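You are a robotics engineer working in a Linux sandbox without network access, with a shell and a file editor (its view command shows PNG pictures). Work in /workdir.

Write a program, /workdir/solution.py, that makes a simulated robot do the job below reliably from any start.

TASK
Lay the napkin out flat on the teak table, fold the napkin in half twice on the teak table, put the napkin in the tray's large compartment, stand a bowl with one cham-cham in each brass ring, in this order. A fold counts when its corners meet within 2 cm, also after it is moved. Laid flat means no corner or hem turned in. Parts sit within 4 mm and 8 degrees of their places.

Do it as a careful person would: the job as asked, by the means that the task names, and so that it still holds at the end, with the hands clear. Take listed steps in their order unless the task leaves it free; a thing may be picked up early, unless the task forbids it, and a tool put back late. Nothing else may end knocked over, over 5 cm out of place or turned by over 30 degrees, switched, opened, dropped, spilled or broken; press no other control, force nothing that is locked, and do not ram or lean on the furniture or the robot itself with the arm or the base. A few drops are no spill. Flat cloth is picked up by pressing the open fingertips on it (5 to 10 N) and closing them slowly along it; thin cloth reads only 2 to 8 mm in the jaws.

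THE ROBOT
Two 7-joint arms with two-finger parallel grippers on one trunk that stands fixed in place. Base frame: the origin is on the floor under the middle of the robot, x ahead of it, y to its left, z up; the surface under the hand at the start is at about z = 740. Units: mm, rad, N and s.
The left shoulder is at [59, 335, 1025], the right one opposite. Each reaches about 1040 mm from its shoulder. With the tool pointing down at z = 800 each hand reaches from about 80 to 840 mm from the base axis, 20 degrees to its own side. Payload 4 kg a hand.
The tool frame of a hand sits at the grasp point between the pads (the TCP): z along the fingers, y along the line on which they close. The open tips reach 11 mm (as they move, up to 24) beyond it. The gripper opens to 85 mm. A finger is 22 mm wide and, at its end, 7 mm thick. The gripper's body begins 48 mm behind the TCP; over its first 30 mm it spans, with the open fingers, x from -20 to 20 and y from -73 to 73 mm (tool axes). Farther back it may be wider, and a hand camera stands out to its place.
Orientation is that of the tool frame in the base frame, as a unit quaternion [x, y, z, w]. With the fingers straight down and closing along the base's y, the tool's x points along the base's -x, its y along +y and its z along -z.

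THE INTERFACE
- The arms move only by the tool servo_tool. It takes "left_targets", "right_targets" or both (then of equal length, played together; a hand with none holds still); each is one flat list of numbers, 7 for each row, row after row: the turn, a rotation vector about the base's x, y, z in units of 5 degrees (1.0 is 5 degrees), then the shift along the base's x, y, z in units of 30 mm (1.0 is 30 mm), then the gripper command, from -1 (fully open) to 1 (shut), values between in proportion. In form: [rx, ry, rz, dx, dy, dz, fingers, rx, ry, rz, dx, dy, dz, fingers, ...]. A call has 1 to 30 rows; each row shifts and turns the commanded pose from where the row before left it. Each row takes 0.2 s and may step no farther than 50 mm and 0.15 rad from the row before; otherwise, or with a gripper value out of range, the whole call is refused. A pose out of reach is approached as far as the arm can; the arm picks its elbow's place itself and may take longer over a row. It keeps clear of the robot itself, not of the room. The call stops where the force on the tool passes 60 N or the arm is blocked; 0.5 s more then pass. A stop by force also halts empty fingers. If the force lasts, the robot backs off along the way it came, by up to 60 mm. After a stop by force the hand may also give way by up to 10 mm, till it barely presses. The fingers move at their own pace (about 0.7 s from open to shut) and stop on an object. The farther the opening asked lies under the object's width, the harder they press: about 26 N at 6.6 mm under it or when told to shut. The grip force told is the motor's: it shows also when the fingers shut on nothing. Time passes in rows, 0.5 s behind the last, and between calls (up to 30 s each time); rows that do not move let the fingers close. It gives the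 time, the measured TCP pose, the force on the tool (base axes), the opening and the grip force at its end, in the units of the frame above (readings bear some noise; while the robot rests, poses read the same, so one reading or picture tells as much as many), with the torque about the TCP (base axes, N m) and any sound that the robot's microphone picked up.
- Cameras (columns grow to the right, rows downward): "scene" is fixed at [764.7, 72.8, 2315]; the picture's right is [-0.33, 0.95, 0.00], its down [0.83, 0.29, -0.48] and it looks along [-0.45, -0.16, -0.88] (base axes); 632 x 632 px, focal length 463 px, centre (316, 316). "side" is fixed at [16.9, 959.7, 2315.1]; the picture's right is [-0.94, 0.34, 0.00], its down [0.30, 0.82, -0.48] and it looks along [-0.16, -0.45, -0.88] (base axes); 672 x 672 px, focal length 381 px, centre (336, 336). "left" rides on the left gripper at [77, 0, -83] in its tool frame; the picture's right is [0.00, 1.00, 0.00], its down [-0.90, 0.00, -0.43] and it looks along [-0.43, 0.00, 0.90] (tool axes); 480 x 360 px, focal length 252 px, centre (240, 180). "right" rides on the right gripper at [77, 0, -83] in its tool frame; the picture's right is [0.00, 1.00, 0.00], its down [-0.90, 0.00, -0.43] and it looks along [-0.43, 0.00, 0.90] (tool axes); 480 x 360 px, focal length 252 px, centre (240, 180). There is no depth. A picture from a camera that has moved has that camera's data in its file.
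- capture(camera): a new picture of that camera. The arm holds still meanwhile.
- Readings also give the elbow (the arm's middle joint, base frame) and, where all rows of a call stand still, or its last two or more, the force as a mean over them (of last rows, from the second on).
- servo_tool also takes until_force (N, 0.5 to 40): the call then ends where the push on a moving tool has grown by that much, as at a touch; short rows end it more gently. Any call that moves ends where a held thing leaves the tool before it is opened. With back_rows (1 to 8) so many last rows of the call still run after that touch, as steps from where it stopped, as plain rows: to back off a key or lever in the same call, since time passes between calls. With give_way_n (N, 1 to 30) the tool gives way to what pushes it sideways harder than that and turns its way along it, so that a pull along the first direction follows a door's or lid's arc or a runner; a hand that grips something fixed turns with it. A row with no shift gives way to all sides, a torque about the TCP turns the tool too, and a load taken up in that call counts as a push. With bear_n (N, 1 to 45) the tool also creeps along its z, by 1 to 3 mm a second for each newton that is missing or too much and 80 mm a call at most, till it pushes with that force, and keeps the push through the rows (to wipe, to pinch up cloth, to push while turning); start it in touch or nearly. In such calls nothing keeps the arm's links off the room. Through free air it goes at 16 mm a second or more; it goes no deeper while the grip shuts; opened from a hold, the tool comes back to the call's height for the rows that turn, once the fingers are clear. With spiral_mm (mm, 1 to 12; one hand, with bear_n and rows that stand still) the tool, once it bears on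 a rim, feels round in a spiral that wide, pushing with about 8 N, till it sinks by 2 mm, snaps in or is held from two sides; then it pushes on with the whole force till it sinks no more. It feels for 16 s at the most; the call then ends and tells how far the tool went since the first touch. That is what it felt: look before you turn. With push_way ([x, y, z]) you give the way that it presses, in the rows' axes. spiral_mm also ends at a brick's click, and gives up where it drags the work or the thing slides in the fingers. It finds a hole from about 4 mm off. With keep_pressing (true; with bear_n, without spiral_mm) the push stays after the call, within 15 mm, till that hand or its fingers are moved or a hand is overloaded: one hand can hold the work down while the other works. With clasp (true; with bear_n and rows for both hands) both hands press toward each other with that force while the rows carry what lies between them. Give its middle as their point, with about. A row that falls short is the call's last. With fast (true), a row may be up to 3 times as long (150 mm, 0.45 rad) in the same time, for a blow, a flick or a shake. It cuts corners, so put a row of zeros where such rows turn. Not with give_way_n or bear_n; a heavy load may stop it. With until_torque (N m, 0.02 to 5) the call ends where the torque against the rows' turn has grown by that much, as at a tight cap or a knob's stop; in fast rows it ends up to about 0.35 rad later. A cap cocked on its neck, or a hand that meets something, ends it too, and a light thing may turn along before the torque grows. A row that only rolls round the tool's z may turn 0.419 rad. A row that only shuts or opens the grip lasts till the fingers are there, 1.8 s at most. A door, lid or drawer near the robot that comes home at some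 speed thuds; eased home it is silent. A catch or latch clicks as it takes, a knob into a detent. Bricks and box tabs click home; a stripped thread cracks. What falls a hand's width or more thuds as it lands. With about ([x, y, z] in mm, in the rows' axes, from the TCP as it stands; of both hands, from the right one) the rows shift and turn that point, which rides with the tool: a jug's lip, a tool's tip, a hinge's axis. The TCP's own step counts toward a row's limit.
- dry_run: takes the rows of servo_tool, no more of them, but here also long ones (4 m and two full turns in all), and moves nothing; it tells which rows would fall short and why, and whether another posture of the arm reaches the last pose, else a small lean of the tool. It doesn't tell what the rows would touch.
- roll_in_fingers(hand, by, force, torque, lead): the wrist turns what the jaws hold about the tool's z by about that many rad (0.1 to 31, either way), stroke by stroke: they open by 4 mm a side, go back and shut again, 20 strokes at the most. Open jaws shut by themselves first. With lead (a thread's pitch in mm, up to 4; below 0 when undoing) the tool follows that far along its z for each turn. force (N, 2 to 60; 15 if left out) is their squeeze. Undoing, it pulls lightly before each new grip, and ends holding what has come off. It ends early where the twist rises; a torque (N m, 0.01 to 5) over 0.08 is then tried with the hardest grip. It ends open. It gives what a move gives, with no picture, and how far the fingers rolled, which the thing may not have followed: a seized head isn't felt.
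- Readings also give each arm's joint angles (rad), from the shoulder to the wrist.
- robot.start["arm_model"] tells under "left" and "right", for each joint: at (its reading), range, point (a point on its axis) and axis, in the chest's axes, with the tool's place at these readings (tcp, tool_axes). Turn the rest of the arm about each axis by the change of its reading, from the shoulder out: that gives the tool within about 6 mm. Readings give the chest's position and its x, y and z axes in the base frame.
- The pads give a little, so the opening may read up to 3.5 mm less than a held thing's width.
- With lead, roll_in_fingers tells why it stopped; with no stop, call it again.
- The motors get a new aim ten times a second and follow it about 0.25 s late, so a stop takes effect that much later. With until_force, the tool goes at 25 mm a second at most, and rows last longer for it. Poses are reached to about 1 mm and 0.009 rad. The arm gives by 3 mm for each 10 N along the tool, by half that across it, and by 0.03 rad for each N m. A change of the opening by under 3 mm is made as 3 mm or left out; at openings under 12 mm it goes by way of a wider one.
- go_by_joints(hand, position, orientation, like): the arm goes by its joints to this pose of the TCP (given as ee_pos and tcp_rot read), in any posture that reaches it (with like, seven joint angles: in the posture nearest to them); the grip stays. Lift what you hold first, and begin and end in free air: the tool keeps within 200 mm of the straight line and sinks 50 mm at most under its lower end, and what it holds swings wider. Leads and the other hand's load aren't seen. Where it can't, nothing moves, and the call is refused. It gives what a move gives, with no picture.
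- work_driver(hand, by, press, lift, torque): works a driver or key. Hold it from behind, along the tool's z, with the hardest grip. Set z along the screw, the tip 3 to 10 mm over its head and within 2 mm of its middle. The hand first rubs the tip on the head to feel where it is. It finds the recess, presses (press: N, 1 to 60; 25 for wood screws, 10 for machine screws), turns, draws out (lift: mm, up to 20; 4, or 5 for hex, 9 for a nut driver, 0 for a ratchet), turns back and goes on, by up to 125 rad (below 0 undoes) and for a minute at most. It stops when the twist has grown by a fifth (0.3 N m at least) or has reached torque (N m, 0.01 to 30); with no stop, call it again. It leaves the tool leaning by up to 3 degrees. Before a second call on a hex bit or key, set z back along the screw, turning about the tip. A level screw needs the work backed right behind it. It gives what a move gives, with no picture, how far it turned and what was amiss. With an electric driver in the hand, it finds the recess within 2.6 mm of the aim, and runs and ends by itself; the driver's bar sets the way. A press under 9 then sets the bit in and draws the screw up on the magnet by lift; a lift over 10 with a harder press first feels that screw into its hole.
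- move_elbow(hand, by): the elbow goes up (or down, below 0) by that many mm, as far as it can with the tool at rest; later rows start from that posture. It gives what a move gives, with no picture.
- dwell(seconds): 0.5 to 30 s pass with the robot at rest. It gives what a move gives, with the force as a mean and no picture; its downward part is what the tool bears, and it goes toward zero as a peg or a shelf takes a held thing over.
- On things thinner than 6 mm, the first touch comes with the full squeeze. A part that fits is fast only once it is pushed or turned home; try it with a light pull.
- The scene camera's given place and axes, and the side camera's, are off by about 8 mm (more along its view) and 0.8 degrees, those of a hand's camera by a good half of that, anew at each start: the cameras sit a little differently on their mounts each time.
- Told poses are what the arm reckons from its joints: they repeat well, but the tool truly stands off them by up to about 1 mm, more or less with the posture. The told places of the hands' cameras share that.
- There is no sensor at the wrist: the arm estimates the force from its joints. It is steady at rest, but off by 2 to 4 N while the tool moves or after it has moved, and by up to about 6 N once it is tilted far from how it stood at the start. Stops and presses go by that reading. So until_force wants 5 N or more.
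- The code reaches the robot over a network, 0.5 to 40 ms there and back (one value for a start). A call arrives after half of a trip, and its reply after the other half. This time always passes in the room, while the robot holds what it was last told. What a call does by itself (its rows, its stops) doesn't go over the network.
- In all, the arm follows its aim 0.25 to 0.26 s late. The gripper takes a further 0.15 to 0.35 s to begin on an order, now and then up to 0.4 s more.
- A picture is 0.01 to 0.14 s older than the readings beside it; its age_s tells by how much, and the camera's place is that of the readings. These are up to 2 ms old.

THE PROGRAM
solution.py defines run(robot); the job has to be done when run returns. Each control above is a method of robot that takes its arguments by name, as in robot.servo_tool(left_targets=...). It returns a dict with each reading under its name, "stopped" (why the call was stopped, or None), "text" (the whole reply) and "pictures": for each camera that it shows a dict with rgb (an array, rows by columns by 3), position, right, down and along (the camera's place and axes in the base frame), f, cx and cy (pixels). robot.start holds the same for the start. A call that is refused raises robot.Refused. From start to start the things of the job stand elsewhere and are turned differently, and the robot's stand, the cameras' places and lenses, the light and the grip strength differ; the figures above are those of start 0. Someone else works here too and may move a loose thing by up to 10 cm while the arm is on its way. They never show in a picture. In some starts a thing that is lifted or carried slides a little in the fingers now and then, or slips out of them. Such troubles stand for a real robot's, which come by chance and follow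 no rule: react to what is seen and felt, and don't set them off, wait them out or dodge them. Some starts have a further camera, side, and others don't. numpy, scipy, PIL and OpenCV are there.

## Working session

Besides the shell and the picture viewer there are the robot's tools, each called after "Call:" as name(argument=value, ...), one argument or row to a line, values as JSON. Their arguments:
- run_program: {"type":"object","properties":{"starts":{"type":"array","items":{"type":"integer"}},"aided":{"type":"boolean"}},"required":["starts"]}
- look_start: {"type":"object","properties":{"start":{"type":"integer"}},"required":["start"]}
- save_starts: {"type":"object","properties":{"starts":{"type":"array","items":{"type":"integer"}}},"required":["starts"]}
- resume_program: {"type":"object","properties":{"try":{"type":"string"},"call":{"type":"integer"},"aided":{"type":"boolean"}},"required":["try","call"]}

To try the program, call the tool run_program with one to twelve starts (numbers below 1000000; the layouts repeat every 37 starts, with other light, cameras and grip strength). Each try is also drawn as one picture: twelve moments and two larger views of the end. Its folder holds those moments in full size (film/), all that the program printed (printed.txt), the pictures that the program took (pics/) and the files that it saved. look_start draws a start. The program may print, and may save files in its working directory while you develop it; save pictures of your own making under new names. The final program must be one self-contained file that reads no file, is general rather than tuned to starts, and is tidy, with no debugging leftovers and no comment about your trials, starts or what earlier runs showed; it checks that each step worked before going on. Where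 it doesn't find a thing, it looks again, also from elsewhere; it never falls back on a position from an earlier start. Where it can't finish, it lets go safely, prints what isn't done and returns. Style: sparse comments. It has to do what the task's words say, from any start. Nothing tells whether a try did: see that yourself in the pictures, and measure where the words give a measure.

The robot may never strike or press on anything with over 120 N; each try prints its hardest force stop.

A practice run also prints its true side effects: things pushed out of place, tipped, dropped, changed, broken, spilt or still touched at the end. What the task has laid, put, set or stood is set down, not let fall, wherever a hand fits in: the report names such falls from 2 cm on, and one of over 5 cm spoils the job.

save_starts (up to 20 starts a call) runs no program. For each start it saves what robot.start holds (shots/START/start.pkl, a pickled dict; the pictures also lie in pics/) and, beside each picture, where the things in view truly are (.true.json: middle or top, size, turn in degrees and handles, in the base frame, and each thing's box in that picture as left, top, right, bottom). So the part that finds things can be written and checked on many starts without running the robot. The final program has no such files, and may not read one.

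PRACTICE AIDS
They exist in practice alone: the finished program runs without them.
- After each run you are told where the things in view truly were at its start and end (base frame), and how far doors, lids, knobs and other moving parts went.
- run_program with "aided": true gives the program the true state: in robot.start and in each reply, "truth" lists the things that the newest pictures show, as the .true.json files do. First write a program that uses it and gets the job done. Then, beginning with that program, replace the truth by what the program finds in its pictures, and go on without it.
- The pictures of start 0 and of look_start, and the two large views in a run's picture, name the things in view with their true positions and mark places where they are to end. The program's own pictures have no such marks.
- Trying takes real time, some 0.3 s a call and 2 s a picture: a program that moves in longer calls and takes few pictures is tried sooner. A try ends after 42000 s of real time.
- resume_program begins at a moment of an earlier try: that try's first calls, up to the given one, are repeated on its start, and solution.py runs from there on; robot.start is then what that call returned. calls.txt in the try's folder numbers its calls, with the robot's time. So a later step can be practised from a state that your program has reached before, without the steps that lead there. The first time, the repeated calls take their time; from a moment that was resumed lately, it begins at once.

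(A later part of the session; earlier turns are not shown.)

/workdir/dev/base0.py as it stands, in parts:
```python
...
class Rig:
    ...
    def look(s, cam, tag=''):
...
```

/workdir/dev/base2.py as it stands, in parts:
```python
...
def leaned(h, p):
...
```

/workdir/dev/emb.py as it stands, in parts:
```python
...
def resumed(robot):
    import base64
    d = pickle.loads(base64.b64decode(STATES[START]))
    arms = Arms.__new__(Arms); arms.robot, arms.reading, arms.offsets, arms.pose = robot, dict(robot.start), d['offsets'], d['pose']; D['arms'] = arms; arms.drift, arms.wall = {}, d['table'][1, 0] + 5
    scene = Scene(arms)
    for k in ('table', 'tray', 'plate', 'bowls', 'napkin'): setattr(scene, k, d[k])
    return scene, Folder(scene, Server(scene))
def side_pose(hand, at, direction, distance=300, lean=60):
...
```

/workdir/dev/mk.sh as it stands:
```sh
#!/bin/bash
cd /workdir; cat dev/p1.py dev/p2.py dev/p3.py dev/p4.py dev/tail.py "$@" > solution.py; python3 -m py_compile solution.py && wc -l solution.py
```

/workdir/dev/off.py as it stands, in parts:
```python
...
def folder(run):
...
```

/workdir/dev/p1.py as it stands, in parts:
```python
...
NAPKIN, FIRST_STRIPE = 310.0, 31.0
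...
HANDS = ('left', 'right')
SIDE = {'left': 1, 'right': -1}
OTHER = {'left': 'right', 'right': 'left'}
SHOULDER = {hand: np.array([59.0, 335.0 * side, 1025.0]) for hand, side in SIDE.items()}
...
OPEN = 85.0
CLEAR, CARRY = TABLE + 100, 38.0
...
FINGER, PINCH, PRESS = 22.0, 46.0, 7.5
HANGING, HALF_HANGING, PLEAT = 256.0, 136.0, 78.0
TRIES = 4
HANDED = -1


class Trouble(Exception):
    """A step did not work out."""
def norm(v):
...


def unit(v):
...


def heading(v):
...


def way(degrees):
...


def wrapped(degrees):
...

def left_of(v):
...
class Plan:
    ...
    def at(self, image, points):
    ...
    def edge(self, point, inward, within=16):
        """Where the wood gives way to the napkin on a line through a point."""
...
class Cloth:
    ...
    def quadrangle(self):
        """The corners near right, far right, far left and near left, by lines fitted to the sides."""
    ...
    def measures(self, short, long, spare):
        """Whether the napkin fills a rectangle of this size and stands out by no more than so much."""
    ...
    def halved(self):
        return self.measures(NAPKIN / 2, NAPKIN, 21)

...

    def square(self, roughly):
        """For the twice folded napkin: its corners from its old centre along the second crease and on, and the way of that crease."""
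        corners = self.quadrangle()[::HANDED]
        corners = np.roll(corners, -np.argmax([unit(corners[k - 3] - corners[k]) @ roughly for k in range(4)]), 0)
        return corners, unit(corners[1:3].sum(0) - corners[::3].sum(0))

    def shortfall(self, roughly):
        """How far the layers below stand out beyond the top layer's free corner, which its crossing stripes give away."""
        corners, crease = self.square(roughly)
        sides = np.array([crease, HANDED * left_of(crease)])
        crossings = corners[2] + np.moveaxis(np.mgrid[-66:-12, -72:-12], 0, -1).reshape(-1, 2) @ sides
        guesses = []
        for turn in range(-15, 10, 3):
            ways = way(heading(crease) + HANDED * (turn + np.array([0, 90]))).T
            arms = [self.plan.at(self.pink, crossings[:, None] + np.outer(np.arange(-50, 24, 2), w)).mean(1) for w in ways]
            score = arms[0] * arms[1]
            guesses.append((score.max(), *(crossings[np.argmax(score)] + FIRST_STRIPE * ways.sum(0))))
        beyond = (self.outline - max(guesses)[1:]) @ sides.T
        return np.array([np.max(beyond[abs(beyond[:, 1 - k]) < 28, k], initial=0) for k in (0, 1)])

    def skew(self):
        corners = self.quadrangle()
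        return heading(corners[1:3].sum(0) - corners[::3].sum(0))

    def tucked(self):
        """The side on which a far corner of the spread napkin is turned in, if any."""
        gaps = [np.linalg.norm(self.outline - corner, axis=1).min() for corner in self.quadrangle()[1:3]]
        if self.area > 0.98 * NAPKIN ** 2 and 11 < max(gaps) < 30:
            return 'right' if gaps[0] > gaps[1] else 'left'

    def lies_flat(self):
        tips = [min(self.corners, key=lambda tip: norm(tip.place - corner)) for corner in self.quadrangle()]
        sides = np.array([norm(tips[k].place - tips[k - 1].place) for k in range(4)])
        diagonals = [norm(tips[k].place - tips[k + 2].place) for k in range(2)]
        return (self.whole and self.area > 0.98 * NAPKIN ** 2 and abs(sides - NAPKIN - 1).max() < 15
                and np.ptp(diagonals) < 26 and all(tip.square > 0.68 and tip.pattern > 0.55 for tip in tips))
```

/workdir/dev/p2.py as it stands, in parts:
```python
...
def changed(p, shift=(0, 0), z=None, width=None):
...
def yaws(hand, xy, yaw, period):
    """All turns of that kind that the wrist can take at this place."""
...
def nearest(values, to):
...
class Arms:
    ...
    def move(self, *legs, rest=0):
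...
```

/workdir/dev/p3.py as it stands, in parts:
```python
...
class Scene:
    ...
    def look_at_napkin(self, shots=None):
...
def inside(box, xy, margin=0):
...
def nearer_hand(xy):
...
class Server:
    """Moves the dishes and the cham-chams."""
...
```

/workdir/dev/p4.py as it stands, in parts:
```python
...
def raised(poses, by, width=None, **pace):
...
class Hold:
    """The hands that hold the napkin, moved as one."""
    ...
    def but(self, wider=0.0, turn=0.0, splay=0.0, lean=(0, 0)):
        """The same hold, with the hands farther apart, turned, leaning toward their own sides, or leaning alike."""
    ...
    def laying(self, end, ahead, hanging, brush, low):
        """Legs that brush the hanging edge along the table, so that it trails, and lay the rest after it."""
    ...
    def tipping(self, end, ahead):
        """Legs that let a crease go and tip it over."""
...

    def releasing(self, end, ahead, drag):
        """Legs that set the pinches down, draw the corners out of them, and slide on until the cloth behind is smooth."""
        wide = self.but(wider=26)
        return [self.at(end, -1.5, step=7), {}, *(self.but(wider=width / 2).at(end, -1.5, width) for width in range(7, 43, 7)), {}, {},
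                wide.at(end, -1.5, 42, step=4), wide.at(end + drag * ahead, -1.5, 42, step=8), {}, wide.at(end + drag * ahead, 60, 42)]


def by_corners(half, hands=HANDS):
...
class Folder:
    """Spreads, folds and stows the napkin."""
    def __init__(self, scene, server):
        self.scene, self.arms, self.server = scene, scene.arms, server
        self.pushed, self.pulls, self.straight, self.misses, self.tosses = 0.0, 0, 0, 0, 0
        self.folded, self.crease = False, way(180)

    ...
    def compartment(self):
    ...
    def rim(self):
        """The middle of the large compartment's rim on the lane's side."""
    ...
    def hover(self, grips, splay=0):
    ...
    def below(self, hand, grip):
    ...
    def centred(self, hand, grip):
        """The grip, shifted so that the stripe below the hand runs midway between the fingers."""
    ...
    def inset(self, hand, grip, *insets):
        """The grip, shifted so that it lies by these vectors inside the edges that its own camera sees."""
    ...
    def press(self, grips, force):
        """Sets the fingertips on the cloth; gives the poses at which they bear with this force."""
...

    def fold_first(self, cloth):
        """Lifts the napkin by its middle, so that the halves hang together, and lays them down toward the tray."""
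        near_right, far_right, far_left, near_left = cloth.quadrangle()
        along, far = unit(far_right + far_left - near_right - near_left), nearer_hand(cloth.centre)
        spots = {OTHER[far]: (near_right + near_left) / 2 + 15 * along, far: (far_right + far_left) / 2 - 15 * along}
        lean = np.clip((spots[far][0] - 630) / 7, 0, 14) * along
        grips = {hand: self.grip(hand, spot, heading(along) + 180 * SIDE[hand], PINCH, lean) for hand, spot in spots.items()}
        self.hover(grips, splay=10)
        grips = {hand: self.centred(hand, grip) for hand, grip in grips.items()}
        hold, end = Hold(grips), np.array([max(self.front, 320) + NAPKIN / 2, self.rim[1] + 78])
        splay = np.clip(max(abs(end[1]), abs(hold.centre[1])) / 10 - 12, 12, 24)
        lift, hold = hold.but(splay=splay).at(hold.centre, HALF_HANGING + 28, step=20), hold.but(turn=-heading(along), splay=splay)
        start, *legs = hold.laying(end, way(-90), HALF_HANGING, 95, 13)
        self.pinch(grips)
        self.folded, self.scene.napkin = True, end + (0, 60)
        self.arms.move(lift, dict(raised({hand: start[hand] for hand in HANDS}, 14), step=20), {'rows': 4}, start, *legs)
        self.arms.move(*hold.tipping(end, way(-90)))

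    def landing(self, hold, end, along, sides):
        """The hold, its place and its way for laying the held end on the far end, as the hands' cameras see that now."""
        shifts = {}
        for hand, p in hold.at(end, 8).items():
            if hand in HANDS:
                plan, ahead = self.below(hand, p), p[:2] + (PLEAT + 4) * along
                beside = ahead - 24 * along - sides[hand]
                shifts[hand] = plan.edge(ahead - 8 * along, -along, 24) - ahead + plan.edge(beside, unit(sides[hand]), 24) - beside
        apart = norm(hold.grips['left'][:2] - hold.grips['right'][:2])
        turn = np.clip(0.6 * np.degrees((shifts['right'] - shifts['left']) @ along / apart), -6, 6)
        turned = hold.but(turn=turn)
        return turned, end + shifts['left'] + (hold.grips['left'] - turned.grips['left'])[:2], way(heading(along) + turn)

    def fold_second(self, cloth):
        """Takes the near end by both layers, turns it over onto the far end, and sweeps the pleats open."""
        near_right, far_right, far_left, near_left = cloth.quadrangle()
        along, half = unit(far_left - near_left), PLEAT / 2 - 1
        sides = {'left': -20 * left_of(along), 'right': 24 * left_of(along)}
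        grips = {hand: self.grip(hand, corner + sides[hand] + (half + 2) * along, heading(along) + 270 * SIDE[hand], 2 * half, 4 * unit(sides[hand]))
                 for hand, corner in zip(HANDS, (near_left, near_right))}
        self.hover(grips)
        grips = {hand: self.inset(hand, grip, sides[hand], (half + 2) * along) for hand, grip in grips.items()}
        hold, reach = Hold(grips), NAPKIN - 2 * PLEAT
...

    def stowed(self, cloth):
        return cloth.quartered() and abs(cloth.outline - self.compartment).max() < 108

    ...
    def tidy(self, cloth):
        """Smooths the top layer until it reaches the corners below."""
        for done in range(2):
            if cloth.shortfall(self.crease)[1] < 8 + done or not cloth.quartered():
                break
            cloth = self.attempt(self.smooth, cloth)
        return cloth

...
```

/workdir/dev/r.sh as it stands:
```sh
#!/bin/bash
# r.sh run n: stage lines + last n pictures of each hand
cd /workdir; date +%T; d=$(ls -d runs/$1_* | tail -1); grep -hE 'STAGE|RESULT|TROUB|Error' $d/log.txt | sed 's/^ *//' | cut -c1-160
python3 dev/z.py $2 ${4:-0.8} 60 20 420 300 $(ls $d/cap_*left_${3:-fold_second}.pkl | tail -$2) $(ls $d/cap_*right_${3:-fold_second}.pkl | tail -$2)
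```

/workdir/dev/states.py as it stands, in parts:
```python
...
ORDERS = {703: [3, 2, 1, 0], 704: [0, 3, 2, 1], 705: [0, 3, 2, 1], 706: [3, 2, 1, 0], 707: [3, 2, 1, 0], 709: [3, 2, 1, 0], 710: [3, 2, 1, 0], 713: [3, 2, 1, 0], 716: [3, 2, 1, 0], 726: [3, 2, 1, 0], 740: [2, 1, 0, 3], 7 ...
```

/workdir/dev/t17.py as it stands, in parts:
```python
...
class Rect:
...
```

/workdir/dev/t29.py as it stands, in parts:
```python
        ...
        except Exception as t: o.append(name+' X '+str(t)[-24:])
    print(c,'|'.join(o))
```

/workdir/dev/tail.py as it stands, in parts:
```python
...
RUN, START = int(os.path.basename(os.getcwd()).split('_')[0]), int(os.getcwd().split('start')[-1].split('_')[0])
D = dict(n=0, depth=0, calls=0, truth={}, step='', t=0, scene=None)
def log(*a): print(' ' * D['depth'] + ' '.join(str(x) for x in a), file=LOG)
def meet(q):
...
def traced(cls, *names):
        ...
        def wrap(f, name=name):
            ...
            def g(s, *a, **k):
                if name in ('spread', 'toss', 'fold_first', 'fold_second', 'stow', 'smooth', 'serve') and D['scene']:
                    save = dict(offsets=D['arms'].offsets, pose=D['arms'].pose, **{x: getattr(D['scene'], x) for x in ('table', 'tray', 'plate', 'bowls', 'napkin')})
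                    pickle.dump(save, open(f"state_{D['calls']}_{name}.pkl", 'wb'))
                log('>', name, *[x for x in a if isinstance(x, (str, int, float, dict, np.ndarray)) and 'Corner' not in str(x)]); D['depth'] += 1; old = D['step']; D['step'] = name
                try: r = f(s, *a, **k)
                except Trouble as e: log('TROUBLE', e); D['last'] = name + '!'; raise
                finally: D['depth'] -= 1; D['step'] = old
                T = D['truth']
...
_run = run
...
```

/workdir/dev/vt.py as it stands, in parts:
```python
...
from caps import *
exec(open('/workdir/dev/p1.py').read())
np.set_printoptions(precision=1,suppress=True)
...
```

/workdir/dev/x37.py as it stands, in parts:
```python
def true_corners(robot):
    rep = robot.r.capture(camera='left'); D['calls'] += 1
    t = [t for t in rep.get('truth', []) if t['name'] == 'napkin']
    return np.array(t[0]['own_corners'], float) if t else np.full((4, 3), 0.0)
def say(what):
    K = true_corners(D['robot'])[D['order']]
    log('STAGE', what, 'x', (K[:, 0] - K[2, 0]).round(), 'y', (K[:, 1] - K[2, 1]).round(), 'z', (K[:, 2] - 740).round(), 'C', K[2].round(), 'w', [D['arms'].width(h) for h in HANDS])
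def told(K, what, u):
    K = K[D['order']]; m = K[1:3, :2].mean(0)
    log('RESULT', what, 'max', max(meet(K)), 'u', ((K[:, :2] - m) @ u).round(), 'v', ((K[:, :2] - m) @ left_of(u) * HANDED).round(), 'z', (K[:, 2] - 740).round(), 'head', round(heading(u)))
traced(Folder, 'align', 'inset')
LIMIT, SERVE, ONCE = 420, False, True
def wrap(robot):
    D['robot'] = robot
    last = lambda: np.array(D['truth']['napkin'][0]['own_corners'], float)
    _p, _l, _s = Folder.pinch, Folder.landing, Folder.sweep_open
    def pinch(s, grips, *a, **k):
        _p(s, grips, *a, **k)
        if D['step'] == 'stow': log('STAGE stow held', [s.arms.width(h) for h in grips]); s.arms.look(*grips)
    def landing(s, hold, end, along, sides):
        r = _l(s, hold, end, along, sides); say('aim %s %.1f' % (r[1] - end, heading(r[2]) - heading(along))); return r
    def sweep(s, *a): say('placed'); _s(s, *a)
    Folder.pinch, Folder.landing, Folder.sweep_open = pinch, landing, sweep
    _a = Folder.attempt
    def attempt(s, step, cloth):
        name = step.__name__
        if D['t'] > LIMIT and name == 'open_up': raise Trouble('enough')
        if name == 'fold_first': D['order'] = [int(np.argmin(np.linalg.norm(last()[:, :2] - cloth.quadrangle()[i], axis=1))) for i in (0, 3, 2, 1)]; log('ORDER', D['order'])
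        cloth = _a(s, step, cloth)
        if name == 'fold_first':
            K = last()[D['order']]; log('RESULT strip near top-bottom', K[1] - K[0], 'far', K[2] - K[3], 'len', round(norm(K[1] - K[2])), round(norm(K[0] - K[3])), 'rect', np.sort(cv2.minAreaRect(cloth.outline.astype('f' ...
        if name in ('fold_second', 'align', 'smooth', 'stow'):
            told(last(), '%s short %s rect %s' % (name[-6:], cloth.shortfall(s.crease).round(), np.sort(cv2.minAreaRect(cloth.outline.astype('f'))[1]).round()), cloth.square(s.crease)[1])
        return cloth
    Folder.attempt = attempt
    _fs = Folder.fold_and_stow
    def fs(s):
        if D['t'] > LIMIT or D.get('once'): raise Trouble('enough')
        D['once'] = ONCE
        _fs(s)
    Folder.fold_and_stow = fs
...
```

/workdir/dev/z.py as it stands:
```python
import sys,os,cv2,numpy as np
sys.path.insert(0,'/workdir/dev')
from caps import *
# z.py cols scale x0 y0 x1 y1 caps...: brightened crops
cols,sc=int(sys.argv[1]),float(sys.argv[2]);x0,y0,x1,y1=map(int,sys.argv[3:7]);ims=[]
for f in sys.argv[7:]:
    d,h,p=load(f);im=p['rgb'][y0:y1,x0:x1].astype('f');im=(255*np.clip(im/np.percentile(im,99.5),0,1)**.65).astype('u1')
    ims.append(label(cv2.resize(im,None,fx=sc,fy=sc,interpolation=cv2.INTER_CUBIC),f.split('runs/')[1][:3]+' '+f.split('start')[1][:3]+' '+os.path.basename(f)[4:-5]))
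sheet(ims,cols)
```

```bash
cd /workdir; cp dev/p4.py dev/p4_089.py; cp dev/p1.py dev/p1_089.py
python3 - <<'E'
import re
p=open('dev/p1.py').read()
p=p.replace("HANGING, HALF_HANGING, PLEAT = 256.0, 136.0, 78.0\nTRIES = 4\nHANDED = -1\n","HANGING, HALF_HANGING, PLEAT = 256.0, 136.0, 38.0\nTRIES = 4\n")
a,b=p.index("    def square(self, roughly):"),p.index("    def skew(self):")
p=p[:a]+'''    def square(self, roughly):
        """For the twice folded napkin: its corners from its old centre along the second crease and on, and its axes from there."""
        corners = self.quadrangle()
        corners = corners[np.argmax(corners @ roughly.T @ [(-1, 1, 1, -1), (-1, -1, 1, 1)], 0)]
        crease = unit(corners[1:3].sum(0) - corners[::3].sum(0))
        return corners, np.array([crease, np.sign(np.linalg.det(roughly)) * left_of(crease)])

    def shortfall(self, roughly):
        """How far the layers below stand out beyond the top layer's free corner, which its crossing stripes give away."""
        corners, axes = self.square(roughly)
        crossings = corners[2] + np.moveaxis(np.mgrid[-66:-12, -72:-12], 0, -1).reshape(-1, 2) @ axes
        guesses = []
        for turn in range(-15, 10, 3):
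            ways = np.array([way(turn), way(turn + 90)]) @ axes
            arms = [self.plan.at(self.pink, crossings[:, None] + np.outer(np.arange(-50, 24, 2), w)).mean(1) for w in ways]
            score = arms[0] * arms[1]
            guesses.append((score.max(), *(crossings[np.argmax(score)] + FIRST_STRIPE * ways.sum(0))))
        beyond = (self.outline - max(guesses)[1:]) @ axes.T
        return np.array([np.max(beyond[abs(beyond[:, 1 - k]) < 28, k], initial=0) for k in (0, 1)])

    def tips(self):
        return [min(self.corners, key=lambda tip: norm(tip.place - corner)) for corner in self.quadrangle()]

    def shear(self):
        """How much longer the diagonal from the near right corner is than the other."""
        places = [tip.place for tip in self.tips()]
        return norm(places[0] - places[2]) - norm(places[1] - places[3])

'''+p[b:]
a=p.index("    def lies_flat(self):")
p=p[:a]+'''    def lies_flat(self):
        tips = self.tips()
        sides = np.array([norm(tips[k].place - tips[k - 1].place) for k in range(4)])
        return (self.whole and self.area > 0.98 * NAPKIN ** 2 and abs(sides - NAPKIN - 1).max() < 15
                and abs(self.shear()) < 26 and all(tip.square > 0.68 and tip.pattern > 0.55 for tip in tips))
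'''
p=p.replace("return self.measures(NAPKIN / 2, NAPKIN, 21)","return self.measures(NAPKIN / 2, NAPKIN + 5, 21)")
open('dev/p1.py','w').write(p)

p=open('dev/p4.py').read()
p=p.replace("self.folded, self.crease = False, way(180)","self.folded, self.axes = False, np.eye(2)")
p=p.replace('''    def releasing(self, end''','''    def creasing(self, end, ahead):
        """Legs that press a tipped crease down."""
        return [self.at(end + 6 * ahead, 40), {}, {}, self.at(end + 6 * ahead, 20, step=10), self.at(end + 16 * ahead, 1, step=6),
                {'rows': 4}, self.at(end + 16 * ahead, 50, step=20)]

    def ploughing(self, pin, ahead, clearance):
        """Poses in which one fingertip stays on a spot while the other moves ahead, a little above the cloth."""
        legs = [self.but(lean=np.degrees(np.arcsin(clearance / (width + 7))) * ahead).at(pin + width / 2 * ahead, 2, width)
                for width in np.linspace(14, OPEN, 11)]
        return [{hand: leg[hand] for hand in self.grips} for leg in legs]

    def releasing(self, end''')
a,b=p.index("    def fold_first(self, cloth):"),p.index("    def stowed(self, cloth):")
p=p[:a]+'''    def fold_first(self, cloth):
        """Lifts the napkin by its middle and lays the halves down together, so that the lower one stands out at the near end."""
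        near_right, far_right, far_left, near_left = cloth.quadrangle()
        along, far = unit(far_right + far_left - near_right - near_left), nearer_hand(cloth.centre)
        spots = {OTHER[far]: (near_right + near_left) / 2 + 15 * along, far: (far_right + far_left) / 2 - 15 * along}
        lean = np.clip((spots[far][0] - 630) / 7, 0, 14) * along
        grips = {hand: self.grip(hand, spot, heading(along) + 180 * SIDE[hand], PINCH, lean) for hand, spot in spots.items()}
        self.hover(grips, splay=10)
        grips = {hand: self.centred(hand, grip) for hand, grip in grips.items()}
        hold, ahead = Hold(grips), way(-90 if cloth.shear() > 0 else 90)
        end = np.array([max(self.front, 320) + NAPKIN / 2, self.rim[1] + 164]) + 86 * ahead
        splay = np.clip(max(abs(end[1]), abs(hold.centre[1])) / 10 - 12, 12, 24)
        lift, hold = hold.but(splay=splay).at(hold.centre, HALF_HANGING + 28, step=20), hold.but(turn=-heading(along), splay=splay)
        start, *legs = hold.laying(end, ahead, HALF_HANGING, 95, 13)
        self.pinch(grips)
        self.folded, self.scene.napkin, self.axes = True, end - 60 * ahead, np.array([-ahead, way(0)])
        self.arms.move(lift, dict(raised({hand: start[hand] for hand in HANDS}, 14), step=20), {'rows': 4}, start, *legs)
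        self.arms.move(*hold.tipping(end, ahead))
        if self.CREASE:
            self.arms.move(*hold.creasing(end, ahead))

    CREASE = True

    def landing(self, hold, end, along, sides):
        """The hold, its place and its way for laying the held end on the far end, as the hands' cameras see that now."""
        shifts, aims = {}, hold.at(end, 8)
        for hand in HANDS:
            plan, hem = self.below(hand, aims[hand]), aims[hand][:2] + (PLEAT + 2) * along
            beside = hem - 24 * along - sides[hand]
            shifts[hand] = plan.edge(hem - 8 * along, -along, 28) - hem + plan.edge(beside, unit(sides[hand]), 28) - beside
        apart = norm(hold.grips['left'][:2] - hold.grips['right'][:2])
        turn = np.clip(0.6 * np.degrees((shifts['right'] - shifts['left']) @ along / apart), -6, 6)
        turned, hand = hold.but(turn=turn), nearer_hand(self.axes[0])
        return turned, end + shifts[hand] + (hold.grips[hand] - turned.grips[hand])[:2], way(heading(along) + turn)

    def fold_second(self, cloth):
        """Takes the near end by both layers and turns it over onto the far end."""
        near_right, far_right, far_left, near_left = cloth.quadrangle()
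        along = unit(far_left + far_right - near_left - near_right)
        sides = {hand: -25 * SIDE[hand] * left_of(along) for hand in HANDS}
        grips = {hand: self.grip(hand, corner + sides[hand] + 20.5 * along, heading(along) + 270 * SIDE[hand], PLEAT, 9 * unit(sides[hand]))
                 for hand, corner in zip(HANDS, (near_left, near_right))}
        self.hover(grips)
        grips = {hand: self.inset(hand, grip, sides[hand], 20.5 * along) for hand, grip in grips.items()}
        hold, reach = Hold(grips), NAPKIN + 3 - 2 * PLEAT
        end = hold.centre + (PLEAT / 2 + reach) * along
        arc = [hold.at(end - left * reach * along, height, step=16) for left, height in ((0.87, 54), (0.72, 84), (0.5, 98), (0.28, 84))]
        self.pinch(grips, dict.fromkeys(HANDS, along), slant=0.4 * along)
        self.scene.napkin = cloth.centre + NAPKIN / 4 * along
        self.arms.move(*arc, rest=2)
        hold, end, along = self.landing(hold, end, along, sides)
        self.arms.move(hold.at(end - 26 * along, 52, step=16), hold.at(end - 7 * along, 22, step=12), hold.at(end, 8, step=8))
        self.let_pleats_go(hold, end, along)
        for pin, clearance in ((-41, 7), (-30, 3.5)):
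            self.plough(hold.ploughing(end + pin * along, along, clearance))

    def let_pleats_go(self, hold, end, along):
        self.arms.move(dict(hold.at(end + 4 * along, 13, 24), rows=2), {}, {}, hold.at(end + 16 * along, 16, 24, 8), hold.at(end + 24 * along, 50, 24, 15))

    def plough(self, poses):
        """Strokes turned-in hems open while a fingertip of the same hand pins the cloth behind them."""
        self.arms.move(raised(poses[0], 50))
        pressed = self.press(poses[0], 5)
        poses = [{hand: changed(p, z=p[2] + pressed[hand][2] - poses[0][hand][2]) for hand, p in step.items()} for step in poses]
        self.arms.move(*poses, rest=2)
        with contextlib.suppress(Trouble):
            self.arms.move(raised(poses[-1], 40, step=20))

    def smooth(self, cloth):
        """Wipes the top layer from the crease toward its free corner, with a touch that is barely felt at first."""
        corners, self.axes = cloth.square(self.axes)
        (crease, across), stroke = self.axes, 26 if inside(self.scene.tray, cloth.centre) else 42
        spot = corners[1] - 38 * crease + 80 * across
        hand = min(HANDS, key=lambda hand: norm(spot - SHOULDER[hand][:2]))
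        start = self.grip(hand, spot, nearest(yaws(hand, spot, heading(across), 180), 180 * SIDE[hand]), 0, -12 * across)
        end = changed(start, stroke * across, z=start[2] + 0.8)
        self.hover({hand: start})
        self.arms.move(raised({hand: start}, 30), rest=2)
        self.arms.move(raised({hand: start}, 3, step=10), {}, {hand: end, 'step': 5}, raised({hand: end}, 30, step=15))

    def align(self, cloth):
        """Turns and slides the folded napkin under two fingertips, until its second crease faces the compartment."""
        corners, axes = cloth.square(self.axes)
        spot, end = corners.mean(0), self.rim + (0, 125)
        turn = wrapped(90 - heading(axes[1]))
        hand = min(HANDS, key=lambda hand: max(norm(place - SHOULDER[hand][:2]) for place in (spot, end)))
        yaw = nearest(yaws(hand, spot, heading(axes.sum(0)), 90), 160 * SIDE[hand] - turn / 2)
        start, stop = self.grip(hand, spot, yaw, 70), self.grip(hand, end, yaw + turn, 70)
        self.hover({hand: start})
        pressed = self.press({hand: start}, 5)[hand]
        path = [self.grip(hand, spot + done * (end - spot), yaw + done * turn, 70) for done in np.linspace(0, 1, 9)]
        self.scene.napkin, self.axes = end, axes @ [way(turn), way(turn + 90)]
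        self.arms.move(*({hand: changed(p, z=p[2] + pressed[2] - start[2]), 'step': 10} for p in path), rest=1)
        with contextlib.suppress(Trouble):
            self.arms.move(raised({hand: stop}, 30, step=15))

    def stow(self, cloth):
        """Takes hold of the second crease while the other hand pins the free edges, and draws the napkin over the rim."""
        corners, (crease, across) = cloth.square(self.axes)
        grip = self.grip('right', corners[:2].mean(0) - 8 * crease + 4 * across, heading(across) - 270, 32) + (0, 0, 0.5, 0, 0, 0, 0)
        pin = self.grip('left', corners[2:].mean(0) + 22 * crease - 25 * across, heading(across) + 180, 70, -12 * across)
        self.hover({'right': grip, 'left': pin})
        grip = self.inset('right', grip, 4 * across)
        pinned = self.press({'left': pin}, 8)
        self.pinch({'right': grip}, {'right': across})
        with contextlib.suppress(Trouble):
            self.arms.move(raised(pinned, 30))
        self.arms.move(raised(pinned, 60), {'left': leaned('left', changed(pin, 120 * across, CLEAR))})
        self.scene.napkin, self.axes = self.compartment, np.diag([np.sign(crease[0]), 1])
        hold, end = by_corners(0, ['right']), self.compartment - (8, 76) @ self.axes
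        self.arms.move(hold.at((end[0], self.rim[1]), 42, step=12), hold.at(end + (0, 40), 36, step=16), hold.at(end, 14, step=10))
        self.arms.move(dict(hold.at(end, 14, 24), rows=2), {}, {}, hold.at(end - (0, 8), 22, 24, step=8),
                       hold.at(end - (0, 22), 28, 24, step=8), hold.at(end - (0, 22), 70, 24))

'''+p[b:]
p=p.replace("cloth.shortfall(self.crease)","cloth.shortfall(self.axes)")
open('dev/p4.py','w').write(p)

open('dev/x41.py','w').write('''def true_corners(robot):
    rep = robot.r.capture(camera='left'); D['calls'] += 1
    t = [t for t in rep.get('truth', []) if t['name'] == 'napkin']
    return np.array(t[0]['own_corners'], float) if t else np.full((4, 3), 0.0)
def rel(K, axes):
    K = K[D['order']]; uv = ((K[:, :2] - K[2, :2]) @ axes.T).round().astype(int)
    return 'max %d  A %s B %s D %s z %s' % (max(meet(K)), uv[0], uv[1], uv[3], (K[:, 2] - 740).round().astype(int))
def say(s, what):
    K = true_corners(D['robot']); log('STAGE', what, rel(K, s.axes), 'C', K[D['order'][2]][:2].round().astype(int), 'w', [D['arms'].width(h) for h in HANDS])
traced(Folder, 'align', 'inset')
LIMIT, SERVE, ONCE, PEEK = 420, False, True, True
def wrap(robot):
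    D['robot'] = robot
    last = lambda: np.array(D['truth']['napkin'][0]['own_corners'], float)
    _p, _l, _g, _pl = Folder.pinch, Folder.landing, Folder.let_pleats_go, Folder.plough
    def pinch(s, grips, *a, **k):
        _p(s, grips, *a, **k)
        if D['step'] == 'stow': say(s, 'stow held')
        if D['step'] in ('stow', 'fold_second') and PEEK: [s.arms.look(h) for h in grips]
    def landing(s, hold, end, along, sides):
        r = _l(s, hold, end, along, sides); say(s, 'aim %s %.1f' % ((r[1] - end).round(), heading(r[2]) - heading(along))); return r
    def go(s, *a):
        say(s, 'placed'); _g(s, *a); say(s, 'freed')
        if PEEK: [s.arms.look(h) for h in HANDS]
    def plough(s, *a):
        _pl(s, *a); say(s, 'ploughed')
        if PEEK: [s.arms.look(h) for h in HANDS]
    Folder.pinch, Folder.landing, Folder.let_pleats_go, Folder.plough = pinch, landing, go, plough
    _a = Folder.attempt
    def attempt(s, step, cloth):
        name = step.__name__
        if D['t'] > LIMIT and name == 'open_up': raise Trouble('enough')
        if name == 'fold_first':
            D['order'] = [int(np.argmin(np.linalg.norm(last()[:, :2] - cloth.quadrangle()[i], axis=1))) for i in ((0, 3, 2, 1) if cloth.shear() > 0 else (3, 0, 1, 2))]
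            log('ORDER', D['order'], 'shear', round(cloth.shear()))
        cloth = _a(s, step, cloth)
        rect = np.sort(cv2.minAreaRect(cloth.outline.astype('f'))[1]).round().astype(int)
        if name == 'fold_first':
            K = last()[D['order']]; f = lambda d: np.append(s.axes @ d[:2], d[2]).round().astype(int)
            log('RESULT strip', 'crease', s.CREASE, 'u', int(s.axes[0, 1]), 'B-A', f(K[1] - K[0]), 'C-D', f(K[2] - K[3]), 'len', round(norm(K[1] - K[2])), round(norm(K[0] - K[3])), 'rect', rect, 'skew', round(cloth.skew()), 'C', K[2])
        if name in ('fold_second', 'align', 'smooth', 'stow'):
            axes = cloth.square(s.axes)[1]
            log('RESULT', name[-6:], rel(last(), axes), 'short', cloth.shortfall(s.axes).round().astype(int), 'rect', rect, 'v', round(heading(axes[1])))
        return cloth
    Folder.attempt = attempt
    _fs = Folder.fold_and_stow
    def fs(s):
        if D['t'] > LIMIT or D.get('once'): raise Trouble('enough')
        D['once'] = ONCE
        _fs(s)
    Folder.fold_and_stow = fs
    if not SERVE: Server.serve = lambda s: None
def trial(robot):
    Folder.CREASE = bool(START % 2)
    wrap(robot); _run(robot)
''')
t=open('dev/tail.py').read()
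t=t.replace("save = dict(offsets","save = dict(axes=getattr(s, 'axes', None), order=D.get('order'), offsets")
open('dev/tail.py','w').write(t)
t=open('dev/emb.py').read()
t=t.replace("    return scene, Folder(scene, Server(scene))","    folder = Folder(scene, Server(scene)); D['order'] = d.get('order') or ORDERS.get(START)\n    folder.axes = np.array([(0., 1), (1, 0)]) if d.get('axes') is None else d['axes']\n    return scene, folder")
t=t.replace("r'ORDER (\\[.*\\])'","r'ORDER (\\[.*?\\])'")
open('dev/emb.py','w').write(t)
E
cat dev/t17.py | head -60
```

```text
src=open('/workdir/dev/t15.py').read().split('for tx,ty')[0];exec(src)
import json
class FakeArms(Arms):
    def __init__(s): s.pose={h:aside(h) for h in HANDS};s.reading={h+'_joint angles':[0]*7 for h in HANDS};s.reset();s.drift={}
    def reset(s): s.gap=999;s.lean=0;s.step=0;s.rows=0;s.bad=0;s.low=0
    def width(s,h): return 2.0
    def force(s,h): return np.array([0,0,7.5*(s.pose[h][2]<746)])
    def play(s,path):
        s.rows+=len(path)+1.5
        for a,b in zip(path,path[1:]):
            s.pose.update(b);s.reading.update({h+'_ee_pos':tool_frame(p)[0] for h,p in b.items()});s.at=dict(s.pose) if gap(s.pose)<s.gap else getattr(s,'at',0);s.gap=min(s.gap,gap(s.pose))
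            for h in b:
                s.step=max(s.step,norm(tool_frame(a[h])[0]-tool_frame(b[h])[0]),50/.15*(tool_frame(a[h])[1]*tool_frame(b[h])[1].inv()).magnitude())
                if b[h][6]<60: s.lean=max(s.lean,norm(b[h][4:6]));s.low=max(s.low,norm(b[h][4:6])*(b[h][2]<755))
                tcp,turn=tool_frame(b[h]);s.bad=max(s.bad,norm(tcp-WRIST*turn.apply([0,0,1])-SHOULDER[h]))
class Rect:
    def __init__(s,c,hx,hy): s.centre=np.array(c,float);s.q=s.centre+np.array([(-hx,-hy),(hx,-hy),(hx,hy),(-hx,hy)])
    def quadrangle(s): return s.q
    square=Cloth.square
    def stripe(s,p,a): return p
    def margin(s,p,a): return 31
    def tips(s): return {'left':Corner(0,s.q[3],way(-90),way(0)),'right':Corner(1,s.q[0],way(0),way(90))}
class Diamond(Rect):
    def __init__(s,c): s.centre=np.array(c,float);s.q=s.centre+np.array([(0,-112),(112,0),(0,112),(-112,0)])
_fold=Folder.fold
def fold(s,grips,moves,c,**k):
    if len(grips)==1:
        h,=grips;print('    ',h,grips[h][4:6].round(),moves[0][3][h].round(),round(norm(moves[0][3][h][:2]-moves[0][-1][h][:2])),[l[h][4:6].round().astype(int).tolist() for l in moves[0] if h in l][::2])
    _fold(s,grips,moves,c,**k)
Folder.fold=fold
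tables=set()
for k in range(37):
    d=json.load(open(glob.glob(f'/workdir/shots/{k}/pics/*scene*.true.json')[0]));d=d if isinstance(d,list) else d['things']
    tables|={tuple((t.get('centre') or t.get('top'))[:2]) for t in d if t['name']=='teak table'}
for c in sorted(tables):
    c=np.array(c);arms=FakeArms();sc=Scene(arms);sc.table=c+np.outer((-.5,.5),TABLE_SIZE);sc.tray=c+(-100,-308)+np.outer((-.5,.5),TRAY_SIZE);sc.plate=c+(60,-203+343+70);sc.bowls=[c+(-200,-203+370+38)]
    arms.wall=sc.table[1,0]+5;f=Folder(sc,None);f.centred=lambda h,g:g;out=[];flat=Rect(f.middle,155,155)
    f.stretch=lambda half,xy,h:by_corners(114)
    def draw(h):
        f.pinch_corners({h:f.corner_grips(flat.tips())[h]});f.draw_out(h)
    for name,job in dict(s0=lambda:f.spread(f.corner_grips(flat.tips()),0),sR=lambda:f.spread(f.corner_grips(flat.tips()),-90),sL=lambda:f.spread(f.corner_grips(flat.tips()),90),
        scL=lambda:arms.move(by_corners(114).at(f.middle,330)) or arms.reset() or arms.move(*f.scraping(by_corners(114),'left')),scR=lambda:arms.move(by_corners(114).at(f.middle,330)) or arms.reset() or arms.move(*f.scraping(by_corners(114),'right')),dL=lambda:draw('left'),dR=lambda:draw('right'),f1=lambda:f.fold_first(flat),f2=lambda:f.fold_second(Rect(f.crease_place+(50,0),80,158)),st=lambda:f.stow(Rect((f.front+125,sc.tray[1,1]+150),80,80)),sm=lambda:f.smooth(Rect((f.front+125,sc.tray[1,1]+150),80,80)),sm2=lambda:f.smooth(Rect(f.compartment,80,80))).items():
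        if len(sys.argv)>1 and name not in sys.argv: continue
        sc.look_pair=None;arms.travel({h:view(h,np.array([f.middle[0],f.lane+95*sd,TABLE]),340,90*sd) for h,sd in SIDE.items()});arms.reset()
        try: job();out.append(f'{name} g{arms.gap:.0f} l{arms.lean:.0f}/{arms.low:.0f}'+(f' STEP{arms.step:.0f}' if arms.step>49.5 else '')+(f' FAR{arms.bad:.0f}' if arms.bad>726 else ''))
        except Exception as e: out.append(f'{name} X {str(e)[-22:]}')
    print(c.astype(int),'|'.join(out))
```

```bash
cd /workdir; python3 - <<'E'
t=open('dev/t29.py').read()
t=t.replace("for c in sorted(tables):\n    c=np.array(c)","for c,sh in itertools.product(sorted(tables),(-1,1)):\n    Rect.shear=lambda s:sh\n    c=np.array(c)").replace("print(c,'|'","print(c,sh,'|'")
open('dev/t29.py','w').write(t)
E
dev/mk.sh dev/x41.py; head -3 dev/t15.py | cut -c1-200; python3 dev/t29.py 2>&1 | cut -c1-150 | awk 'NR<=2 || /X|FAR|STEP/ || /l[3-9][0-9]/ || / g[0-9]?[0-9]\|/ || /g10[0-9]/ || /g11[0-4]/'
```

```text
1655 solution.py
exec(open('/workdir/dev/off.py').read())
def chain(hand,p):
    tcp,turn=tool_frame(p);f=turn.apply([0,0,1]);w=tcp-WRIST*f;w0=w-SHOULDER[hand];sp=norm(w0);q=[0,np.arccos(w0[2]/sp)-np.arccos((UPPER_ARM**2+sp**2-FOREARM**2)/(2*UPPER_ARM*sp))]
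[483. -92.] -1 f1 l12/12 g143|f2 l21/21 g135|al l0/0 g211|sm l12/12 g208|st l5/0 g136|sm2 l12/12 g217
[483. -92.] 1 f1 l12/12 g143|f2 l21/21 g135|al l0/0 g213|sm l12/12 g208|st l5/0 g136|sm2 l12/12 g217
[683. 308.] -1 f1 l27/27 g133|f2 l39/39 g139|al l0/0 g218|sm l12/12 g216|st l11/8 g137 FAR728|sm2 l11/11 g203 FAR733
[683. 308.] 1 f1 l26/21 g132|f2 l35/29 g139|al l0/0 g216|sm l12/12 g216|st l14/12 g133|sm2 l12/12 g201
[ 733. -142.] -1 f1 l18/18 g127|f2 l33/33 g139|al l0/0 g217|sm l12/12 g207|st l5/0 g172|sm2 l12/12 g215
[ 733. -142.] 1 f1 l20/20 g135|f2 l37/37 g139|al l0/0 g220|sm l12/12 g207|st l5/0 g151|sm2 l12/12 g215
```

```bash
cd /workdir; python3 dev/emb.py runs/085_*/state_*fold_second.pkl runs/089_*/state_*fold_second.pkl
cat > dev/x42.py <<'E'
def trial(robot):
    scene, folder = resumed(robot)
    wrap(robot)
    cloth = scene.look_at_napkin()
    cloth = folder.attempt(folder.fold_second, cloth)
    cloth = folder.tidy(folder.attempt(folder.align, cloth))
    cloth = folder.tidy(folder.attempt(folder.stow, cloth))
E
dev/mk.sh dev/states.py dev/x41.py dev/x42.py
```

```text
1678 solution.py
```

Call:
resume_program(
  try="089_start750",
  call=59,
  aided=true,
)

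```text
start 750: the program ran to its end; ended at 212 s after 77 calls; force stops 0; side effects: none; picture: runs/093_start750/film.png
truly, at the start (base frame, mm): napkin middle [405.0, -20.0, 762.0], its own corners [[484.0, -97.0, 741.0], [465.0, 8.0, 741.0], [429.0, 71.0, 746.0], [280.0, -63.0, 741.0]], 28% lying open; teak table top [533.0, -42.0, 740.0], turned 90.0 degrees; tray's large compartment top [484.0, -350.0, 744.0], turned 90.0 degrees; steel katori bowl middle [297.0, 329.0, 754.0], turned 173.0 degrees; coconut cham-cham middle [468.0, 271.0, 755.0], turned -164.0 degrees; steel katori bowl middle [323.0, 211.0, 754.0], turned -163.0 degrees; coconut cham-cham middle [484.0, 218.0, 755.0], turned -164.0 degrees; sweets plate middle [476.0, 245.0, 748.0], turned 106.0 degrees; teal tray middle [433.0, -350.0, 749.0], turned -90.0 degrees; chrome bezel middle [565.0, 522.0, 743.0], turned -90.0 degrees; large brass crown middle [455.0, 555.0, 747.0], turned -90.0 degrees
truly, at the end (base frame, mm): napkin middle [485.0, -357.0, 747.0], its own corners [[430.0, -281.0, 760.0], [411.0, -288.0, 745.0], [408.0, -281.0, 745.0], [419.0, -275.0, 747.0]], 25% lying open; teak table top [533.0, -42.0, 740.0], turned 90.0 degrees; tray's large compartment top [484.0, -350.0, 744.0], turned 90.0 degrees; steel katori bowl middle [297.0, 329.0, 754.0], turned 173.0 degrees; coconut cham-cham middle [468.0, 271.0, 755.0], turned -164.0 degrees; steel katori bowl middle [323.0, 211.0, 754.0], turned -163.0 degrees; coconut cham-cham middle [484.0, 218.0, 755.0], turned -164.0 degrees; teal tray middle [433.0, -350.0, 749.0], turned -90.0 degrees
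```

```bash
cd /workdir; dev/r.sh 093 4 fold_second 0.9
```

```text
01:06:46
STAGE aim [ 8. -1.] -1.8 max 158  A [ -59 -141] B [ -14 -112] D [ -4 -10] z [45 98  5  1] C [629 -27] w [1.6, 3.6]
STAGE placed max 82  A [-40 -71] B [-14 -36] D [ -4 -11] z [ 7 23  1  1] C [629 -27] w [1.6, 3.6]
STAGE freed max 86  A [-42 -71] B [-10   9] D [ -3 -11] z [8 1 1 1] C [629 -27] w [23.7, 23.7]
STAGE ploughed max 40  A [-30  16] B [-7 12] D [ -5 -10] z [19  1  1  1] C [625 -19] w [85.3, 84.8]
STAGE ploughed max 41  A [-24  25] B [-5 16] D [-6 -9] z [15  1  1  1] C [626 -18] w [85.3, 85.3]
RESULT second max 41  A [-31  16] B [-10  13] D [ -3 -10] z [15  1  1  1] short [31  0] rect [169 170] v 19
RESULT align max 40  A [-29  17] B [-9 13] D [ -4 -11] z [14  1  1  1] short [26  2] rect [162 169] v 86
STAGE stow held max 40  A [-31  16] B [-11  13] D [ -3 -10] z [12  1  1  1] C [409 -52] w [70.7, 3.1]
RESULT stow max 27  A [-22   1] B [-11   7] D [-3 -7] z [20  7  5  5] short [19  3] rect [157 168] v 87
```

View /workdir/dev/t.png

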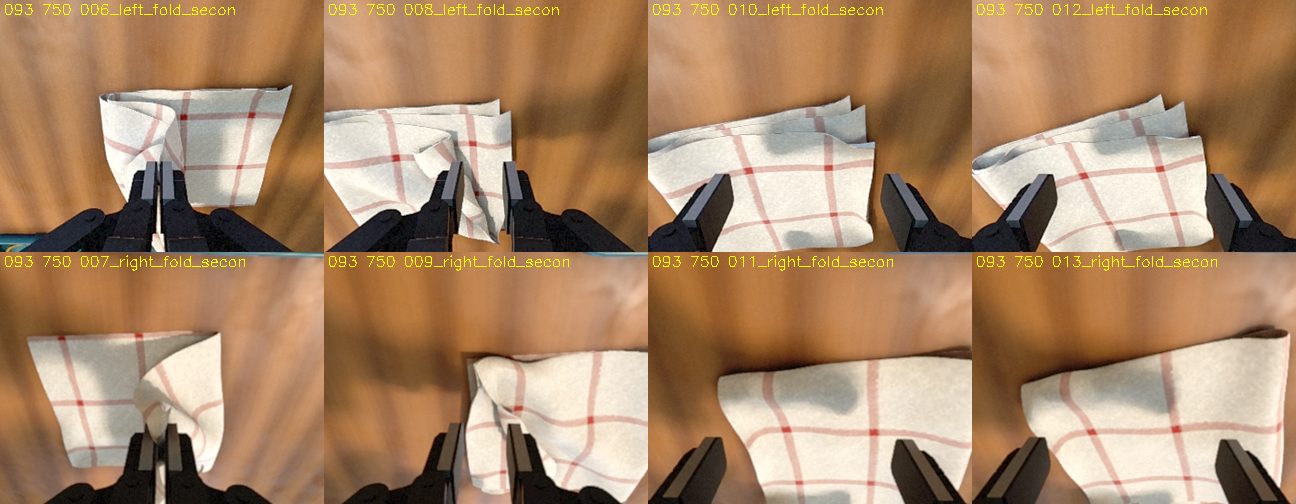

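```bash
cd /workdir; cp dev/p4.py dev/p4_093.py; python3 - <<'E'
p=open('dev/p1.py').read()
p=p.replace("256.0, 136.0, 38.0","256.0, 136.0, 76.0")
open('dev/p1.py','w').write(p)
p=open('dev/p4.py').read()
a,b=p.index("    def landing(self, hold"),p.index("    def plough(self, poses):")
p=p[:a]+'''    def landing(self, hold, end, along, sides):
        """The hold, its place and its way for laying the held end on the far end, as the hands' cameras see that now."""
        shifts, aims = {}, hold.at(end, 8)
        for hand in HANDS:
            plan, hem = self.below(hand, aims[hand]), aims[hand][:2] + (PLEAT + 8) * along
            beside = hem - 24 * along - sides[hand]
            shifts[hand] = plan.edge(hem - 8 * along, -along, 28) - hem + plan.edge(beside, unit(sides[hand]), 28) - beside
        apart = norm(hold.grips['left'][:2] - hold.grips['right'][:2])
        turn = np.clip(0.6 * np.degrees((shifts['right'] - shifts['left']) @ along / apart), -6, 6)
        turned, hand = hold.but(turn=turn), nearer_hand(self.axes[0])
        end = end + shifts[hand] + (hold.grips[hand] - turned.grips[hand])[:2] + 6 * self.axes[0]
        return turned, end, way(heading(along) + turn)

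    def fold_second(self, cloth):
        """Takes the near end by both layers and turns it over onto the far end."""
        near_right, far_right, far_left, near_left = cloth.quadrangle()
        along, half = unit(far_left + far_right - near_left - near_right), PLEAT / 2
        sides = {hand: -(25 * SIDE[hand] + 5 * self.axes[0, 1]) * left_of(along) for hand in HANDS}
        grips = {hand: self.grip(hand, corner + sides[hand] + (half + 2) * along, heading(along) + 270 * SIDE[hand], PLEAT, 5 * unit(sides[hand]))
                 for hand, corner in zip(HANDS, (near_left, near_right))}
        self.hover(grips)
        grips = {hand: self.inset(hand, grip, sides[hand], (half + 2) * along) for hand, grip in grips.items()}
        hold, reach = Hold(grips), NAPKIN - 2 * PLEAT
        end = hold.centre + (half + reach) * along
        arc = [hold.at(end - left * reach * along, height, step=14) for left, height in ((0.79, 40), (0.65, 60), (0.48, 68), (0.3, 58))]
        self.pinch(grips, dict.fromkeys(HANDS, along), slant=0.5 * along)
        self.scene.napkin = cloth.centre + NAPKIN / 4 * along
        self.arms.move(*arc, rest=2)
        hold, end, along = self.landing(hold, end, along, sides)
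        self.arms.move(hold.at(end - 17 * along, 38, step=14), hold.at(end - 5 * along, 18, step=10), hold.at(end, 7, step=8))
        self.let_pleats_go(hold, end, along)
        for pin, clearance in ((-42, 9), (-10, 6), (12, 4)):
            self.plough(hold.ploughing(end + pin * along - 8 * self.axes[0], along, clearance))

    def let_pleats_go(self, hold, end, along):
        self.arms.move(dict(hold.at(end, 7, 30), rows=2), {}, {}, hold.at(end, 29, 30, 8), hold.at(end + 45 * along, 29, 30, 9),
                       hold.at(end + 45 * along, 55, 30, 20))

'''+p[b:]
open('dev/p4.py','w').write(p)
E
dev/mk.sh dev/states.py dev/x41.py dev/x42.py
```

```text
1680 solution.py
```

Call:
resume_program(
  try="089_start743",
  call=55,
  aided=true,
)

```text
start 743: the program ran to its end; ended at 232 s after 89 calls; force stops 0; side effects: none; picture: runs/094_start743/film.png
truly, at the start (base frame, mm): napkin middle [395.0, 90.0, 767.0], its own corners [[482.0, 33.0, 741.0], [439.0, 132.0, 742.0], [392.0, 205.0, 741.0], [290.0, 13.0, 741.0]], 26% lying open; teak table top [483.0, 8.0, 740.0], turned 90.0 degrees; tray's large compartment top [434.0, -300.0, 744.0], turned 90.0 degrees; steel katori bowl middle [268.0, 447.0, 754.0], turned 66.0 degrees; coconut cham-cham middle [456.0, 315.0, 755.0], turned -176.0 degrees; steel katori bowl middle [279.0, 324.0, 754.0], turned 40.0 degrees; coconut cham-cham middle [460.0, 260.0, 755.0], turned -176.0 degrees; sweets plate middle [458.0, 287.0, 748.0], turned 94.0 degrees; teal tray middle [383.0, -300.0, 749.0], turned -90.0 degrees; chrome bezel middle [515.0, 572.0, 743.0], turned -90.0 degrees; large brass crown middle [405.0, 605.0, 747.0], turned -90.0 degrees; stove knob middle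 [605.0, 575.0, 751.0], turned -55.0 degrees
truly, at the end (base frame, mm): napkin middle [428.0, -305.0, 747.0], its own corners [[356.0, -232.0, 745.0], [352.0, -239.0, 745.0], [354.0, -230.0, 747.0], [360.0, -234.0, 749.0]], 27% lying open; teak table top [483.0, 8.0, 740.0], turned 90.0 degrees; tray's large compartment top [434.0, -300.0, 744.0], turned 90.0 degrees; steel katori bowl middle [268.0, 447.0, 754.0], turned 66.0 degrees; coconut cham-cham middle [456.0, 315.0, 755.0], turned -176.0 degrees; steel katori bowl middle [279.0, 324.0, 754.0], turned 40.0 degrees; coconut cham-cham middle [460.0, 260.0, 755.0], turned -176.0 degrees; teal tray middle [383.0, -300.0, 749.0], turned -90.0 degrees
```

```bash
cd /workdir; dev/r.sh 094 4 fold_second 0.9
```

```text
01:47:32
STAGE aim [-4. -4.] -0.5 max 142  A [ -16 -120] B [  -3 -121] D [-5  9] z [59 59  1  1] C [618  12] w [3.6, 2.9]
STAGE placed max 85  A [-17 -74] B [ -4 -75] D [-5 10] z [8 8 1 1] C [616  12] w [3.6, 2.9]
STAGE freed max 81  A [-23 -69] B [ -5 -57] D [-5 10] z [6 5 1 1] C [616  12] w [29.6, 29.9]
STAGE ploughed max 80  A [-23 -68] B [ -8 -54] D [-5 10] z [7 8 1 1] C [612  12] w [85.3, 85.3]
STAGE ploughed max 14  A [-10   5] B [-1  9] D [-4 10] z [9 3 1 1] C [612  18] w [84.8, 85.3]
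STAGE ploughed max 12  A [-9  4] B [ 0 10] D [-4 10] z [6 1 1 1] C [612  17] w [85.3, 85.3]
RESULT second max 12  A [-10   3] B [-2 10] D [-6  9] z [6 1 1 1] short [13  4] rect [163 164] v 9
RESULT align max 11  A [-9  2] B [-2  9] D [-6  9] z [6 1 1 1] short [12  4] rect [159 167] v 90
STAGE stow held max 11  A [-9  2] B [-2 10] D [-6  9] z [4 4 1 0] C [363  -4] w [70.7, 2.9]
RESULT stow max 19  A [ -5 -11] B [-2  8] D [-4  7] z [8 6 5 5] short [10 15] rect [160 167] v 95
RESULT smooth max 10  A [-8  5] B [-2  9] D [-4  7] z [9 7 5 5] short [12  0] rect [158 166] v 91
```

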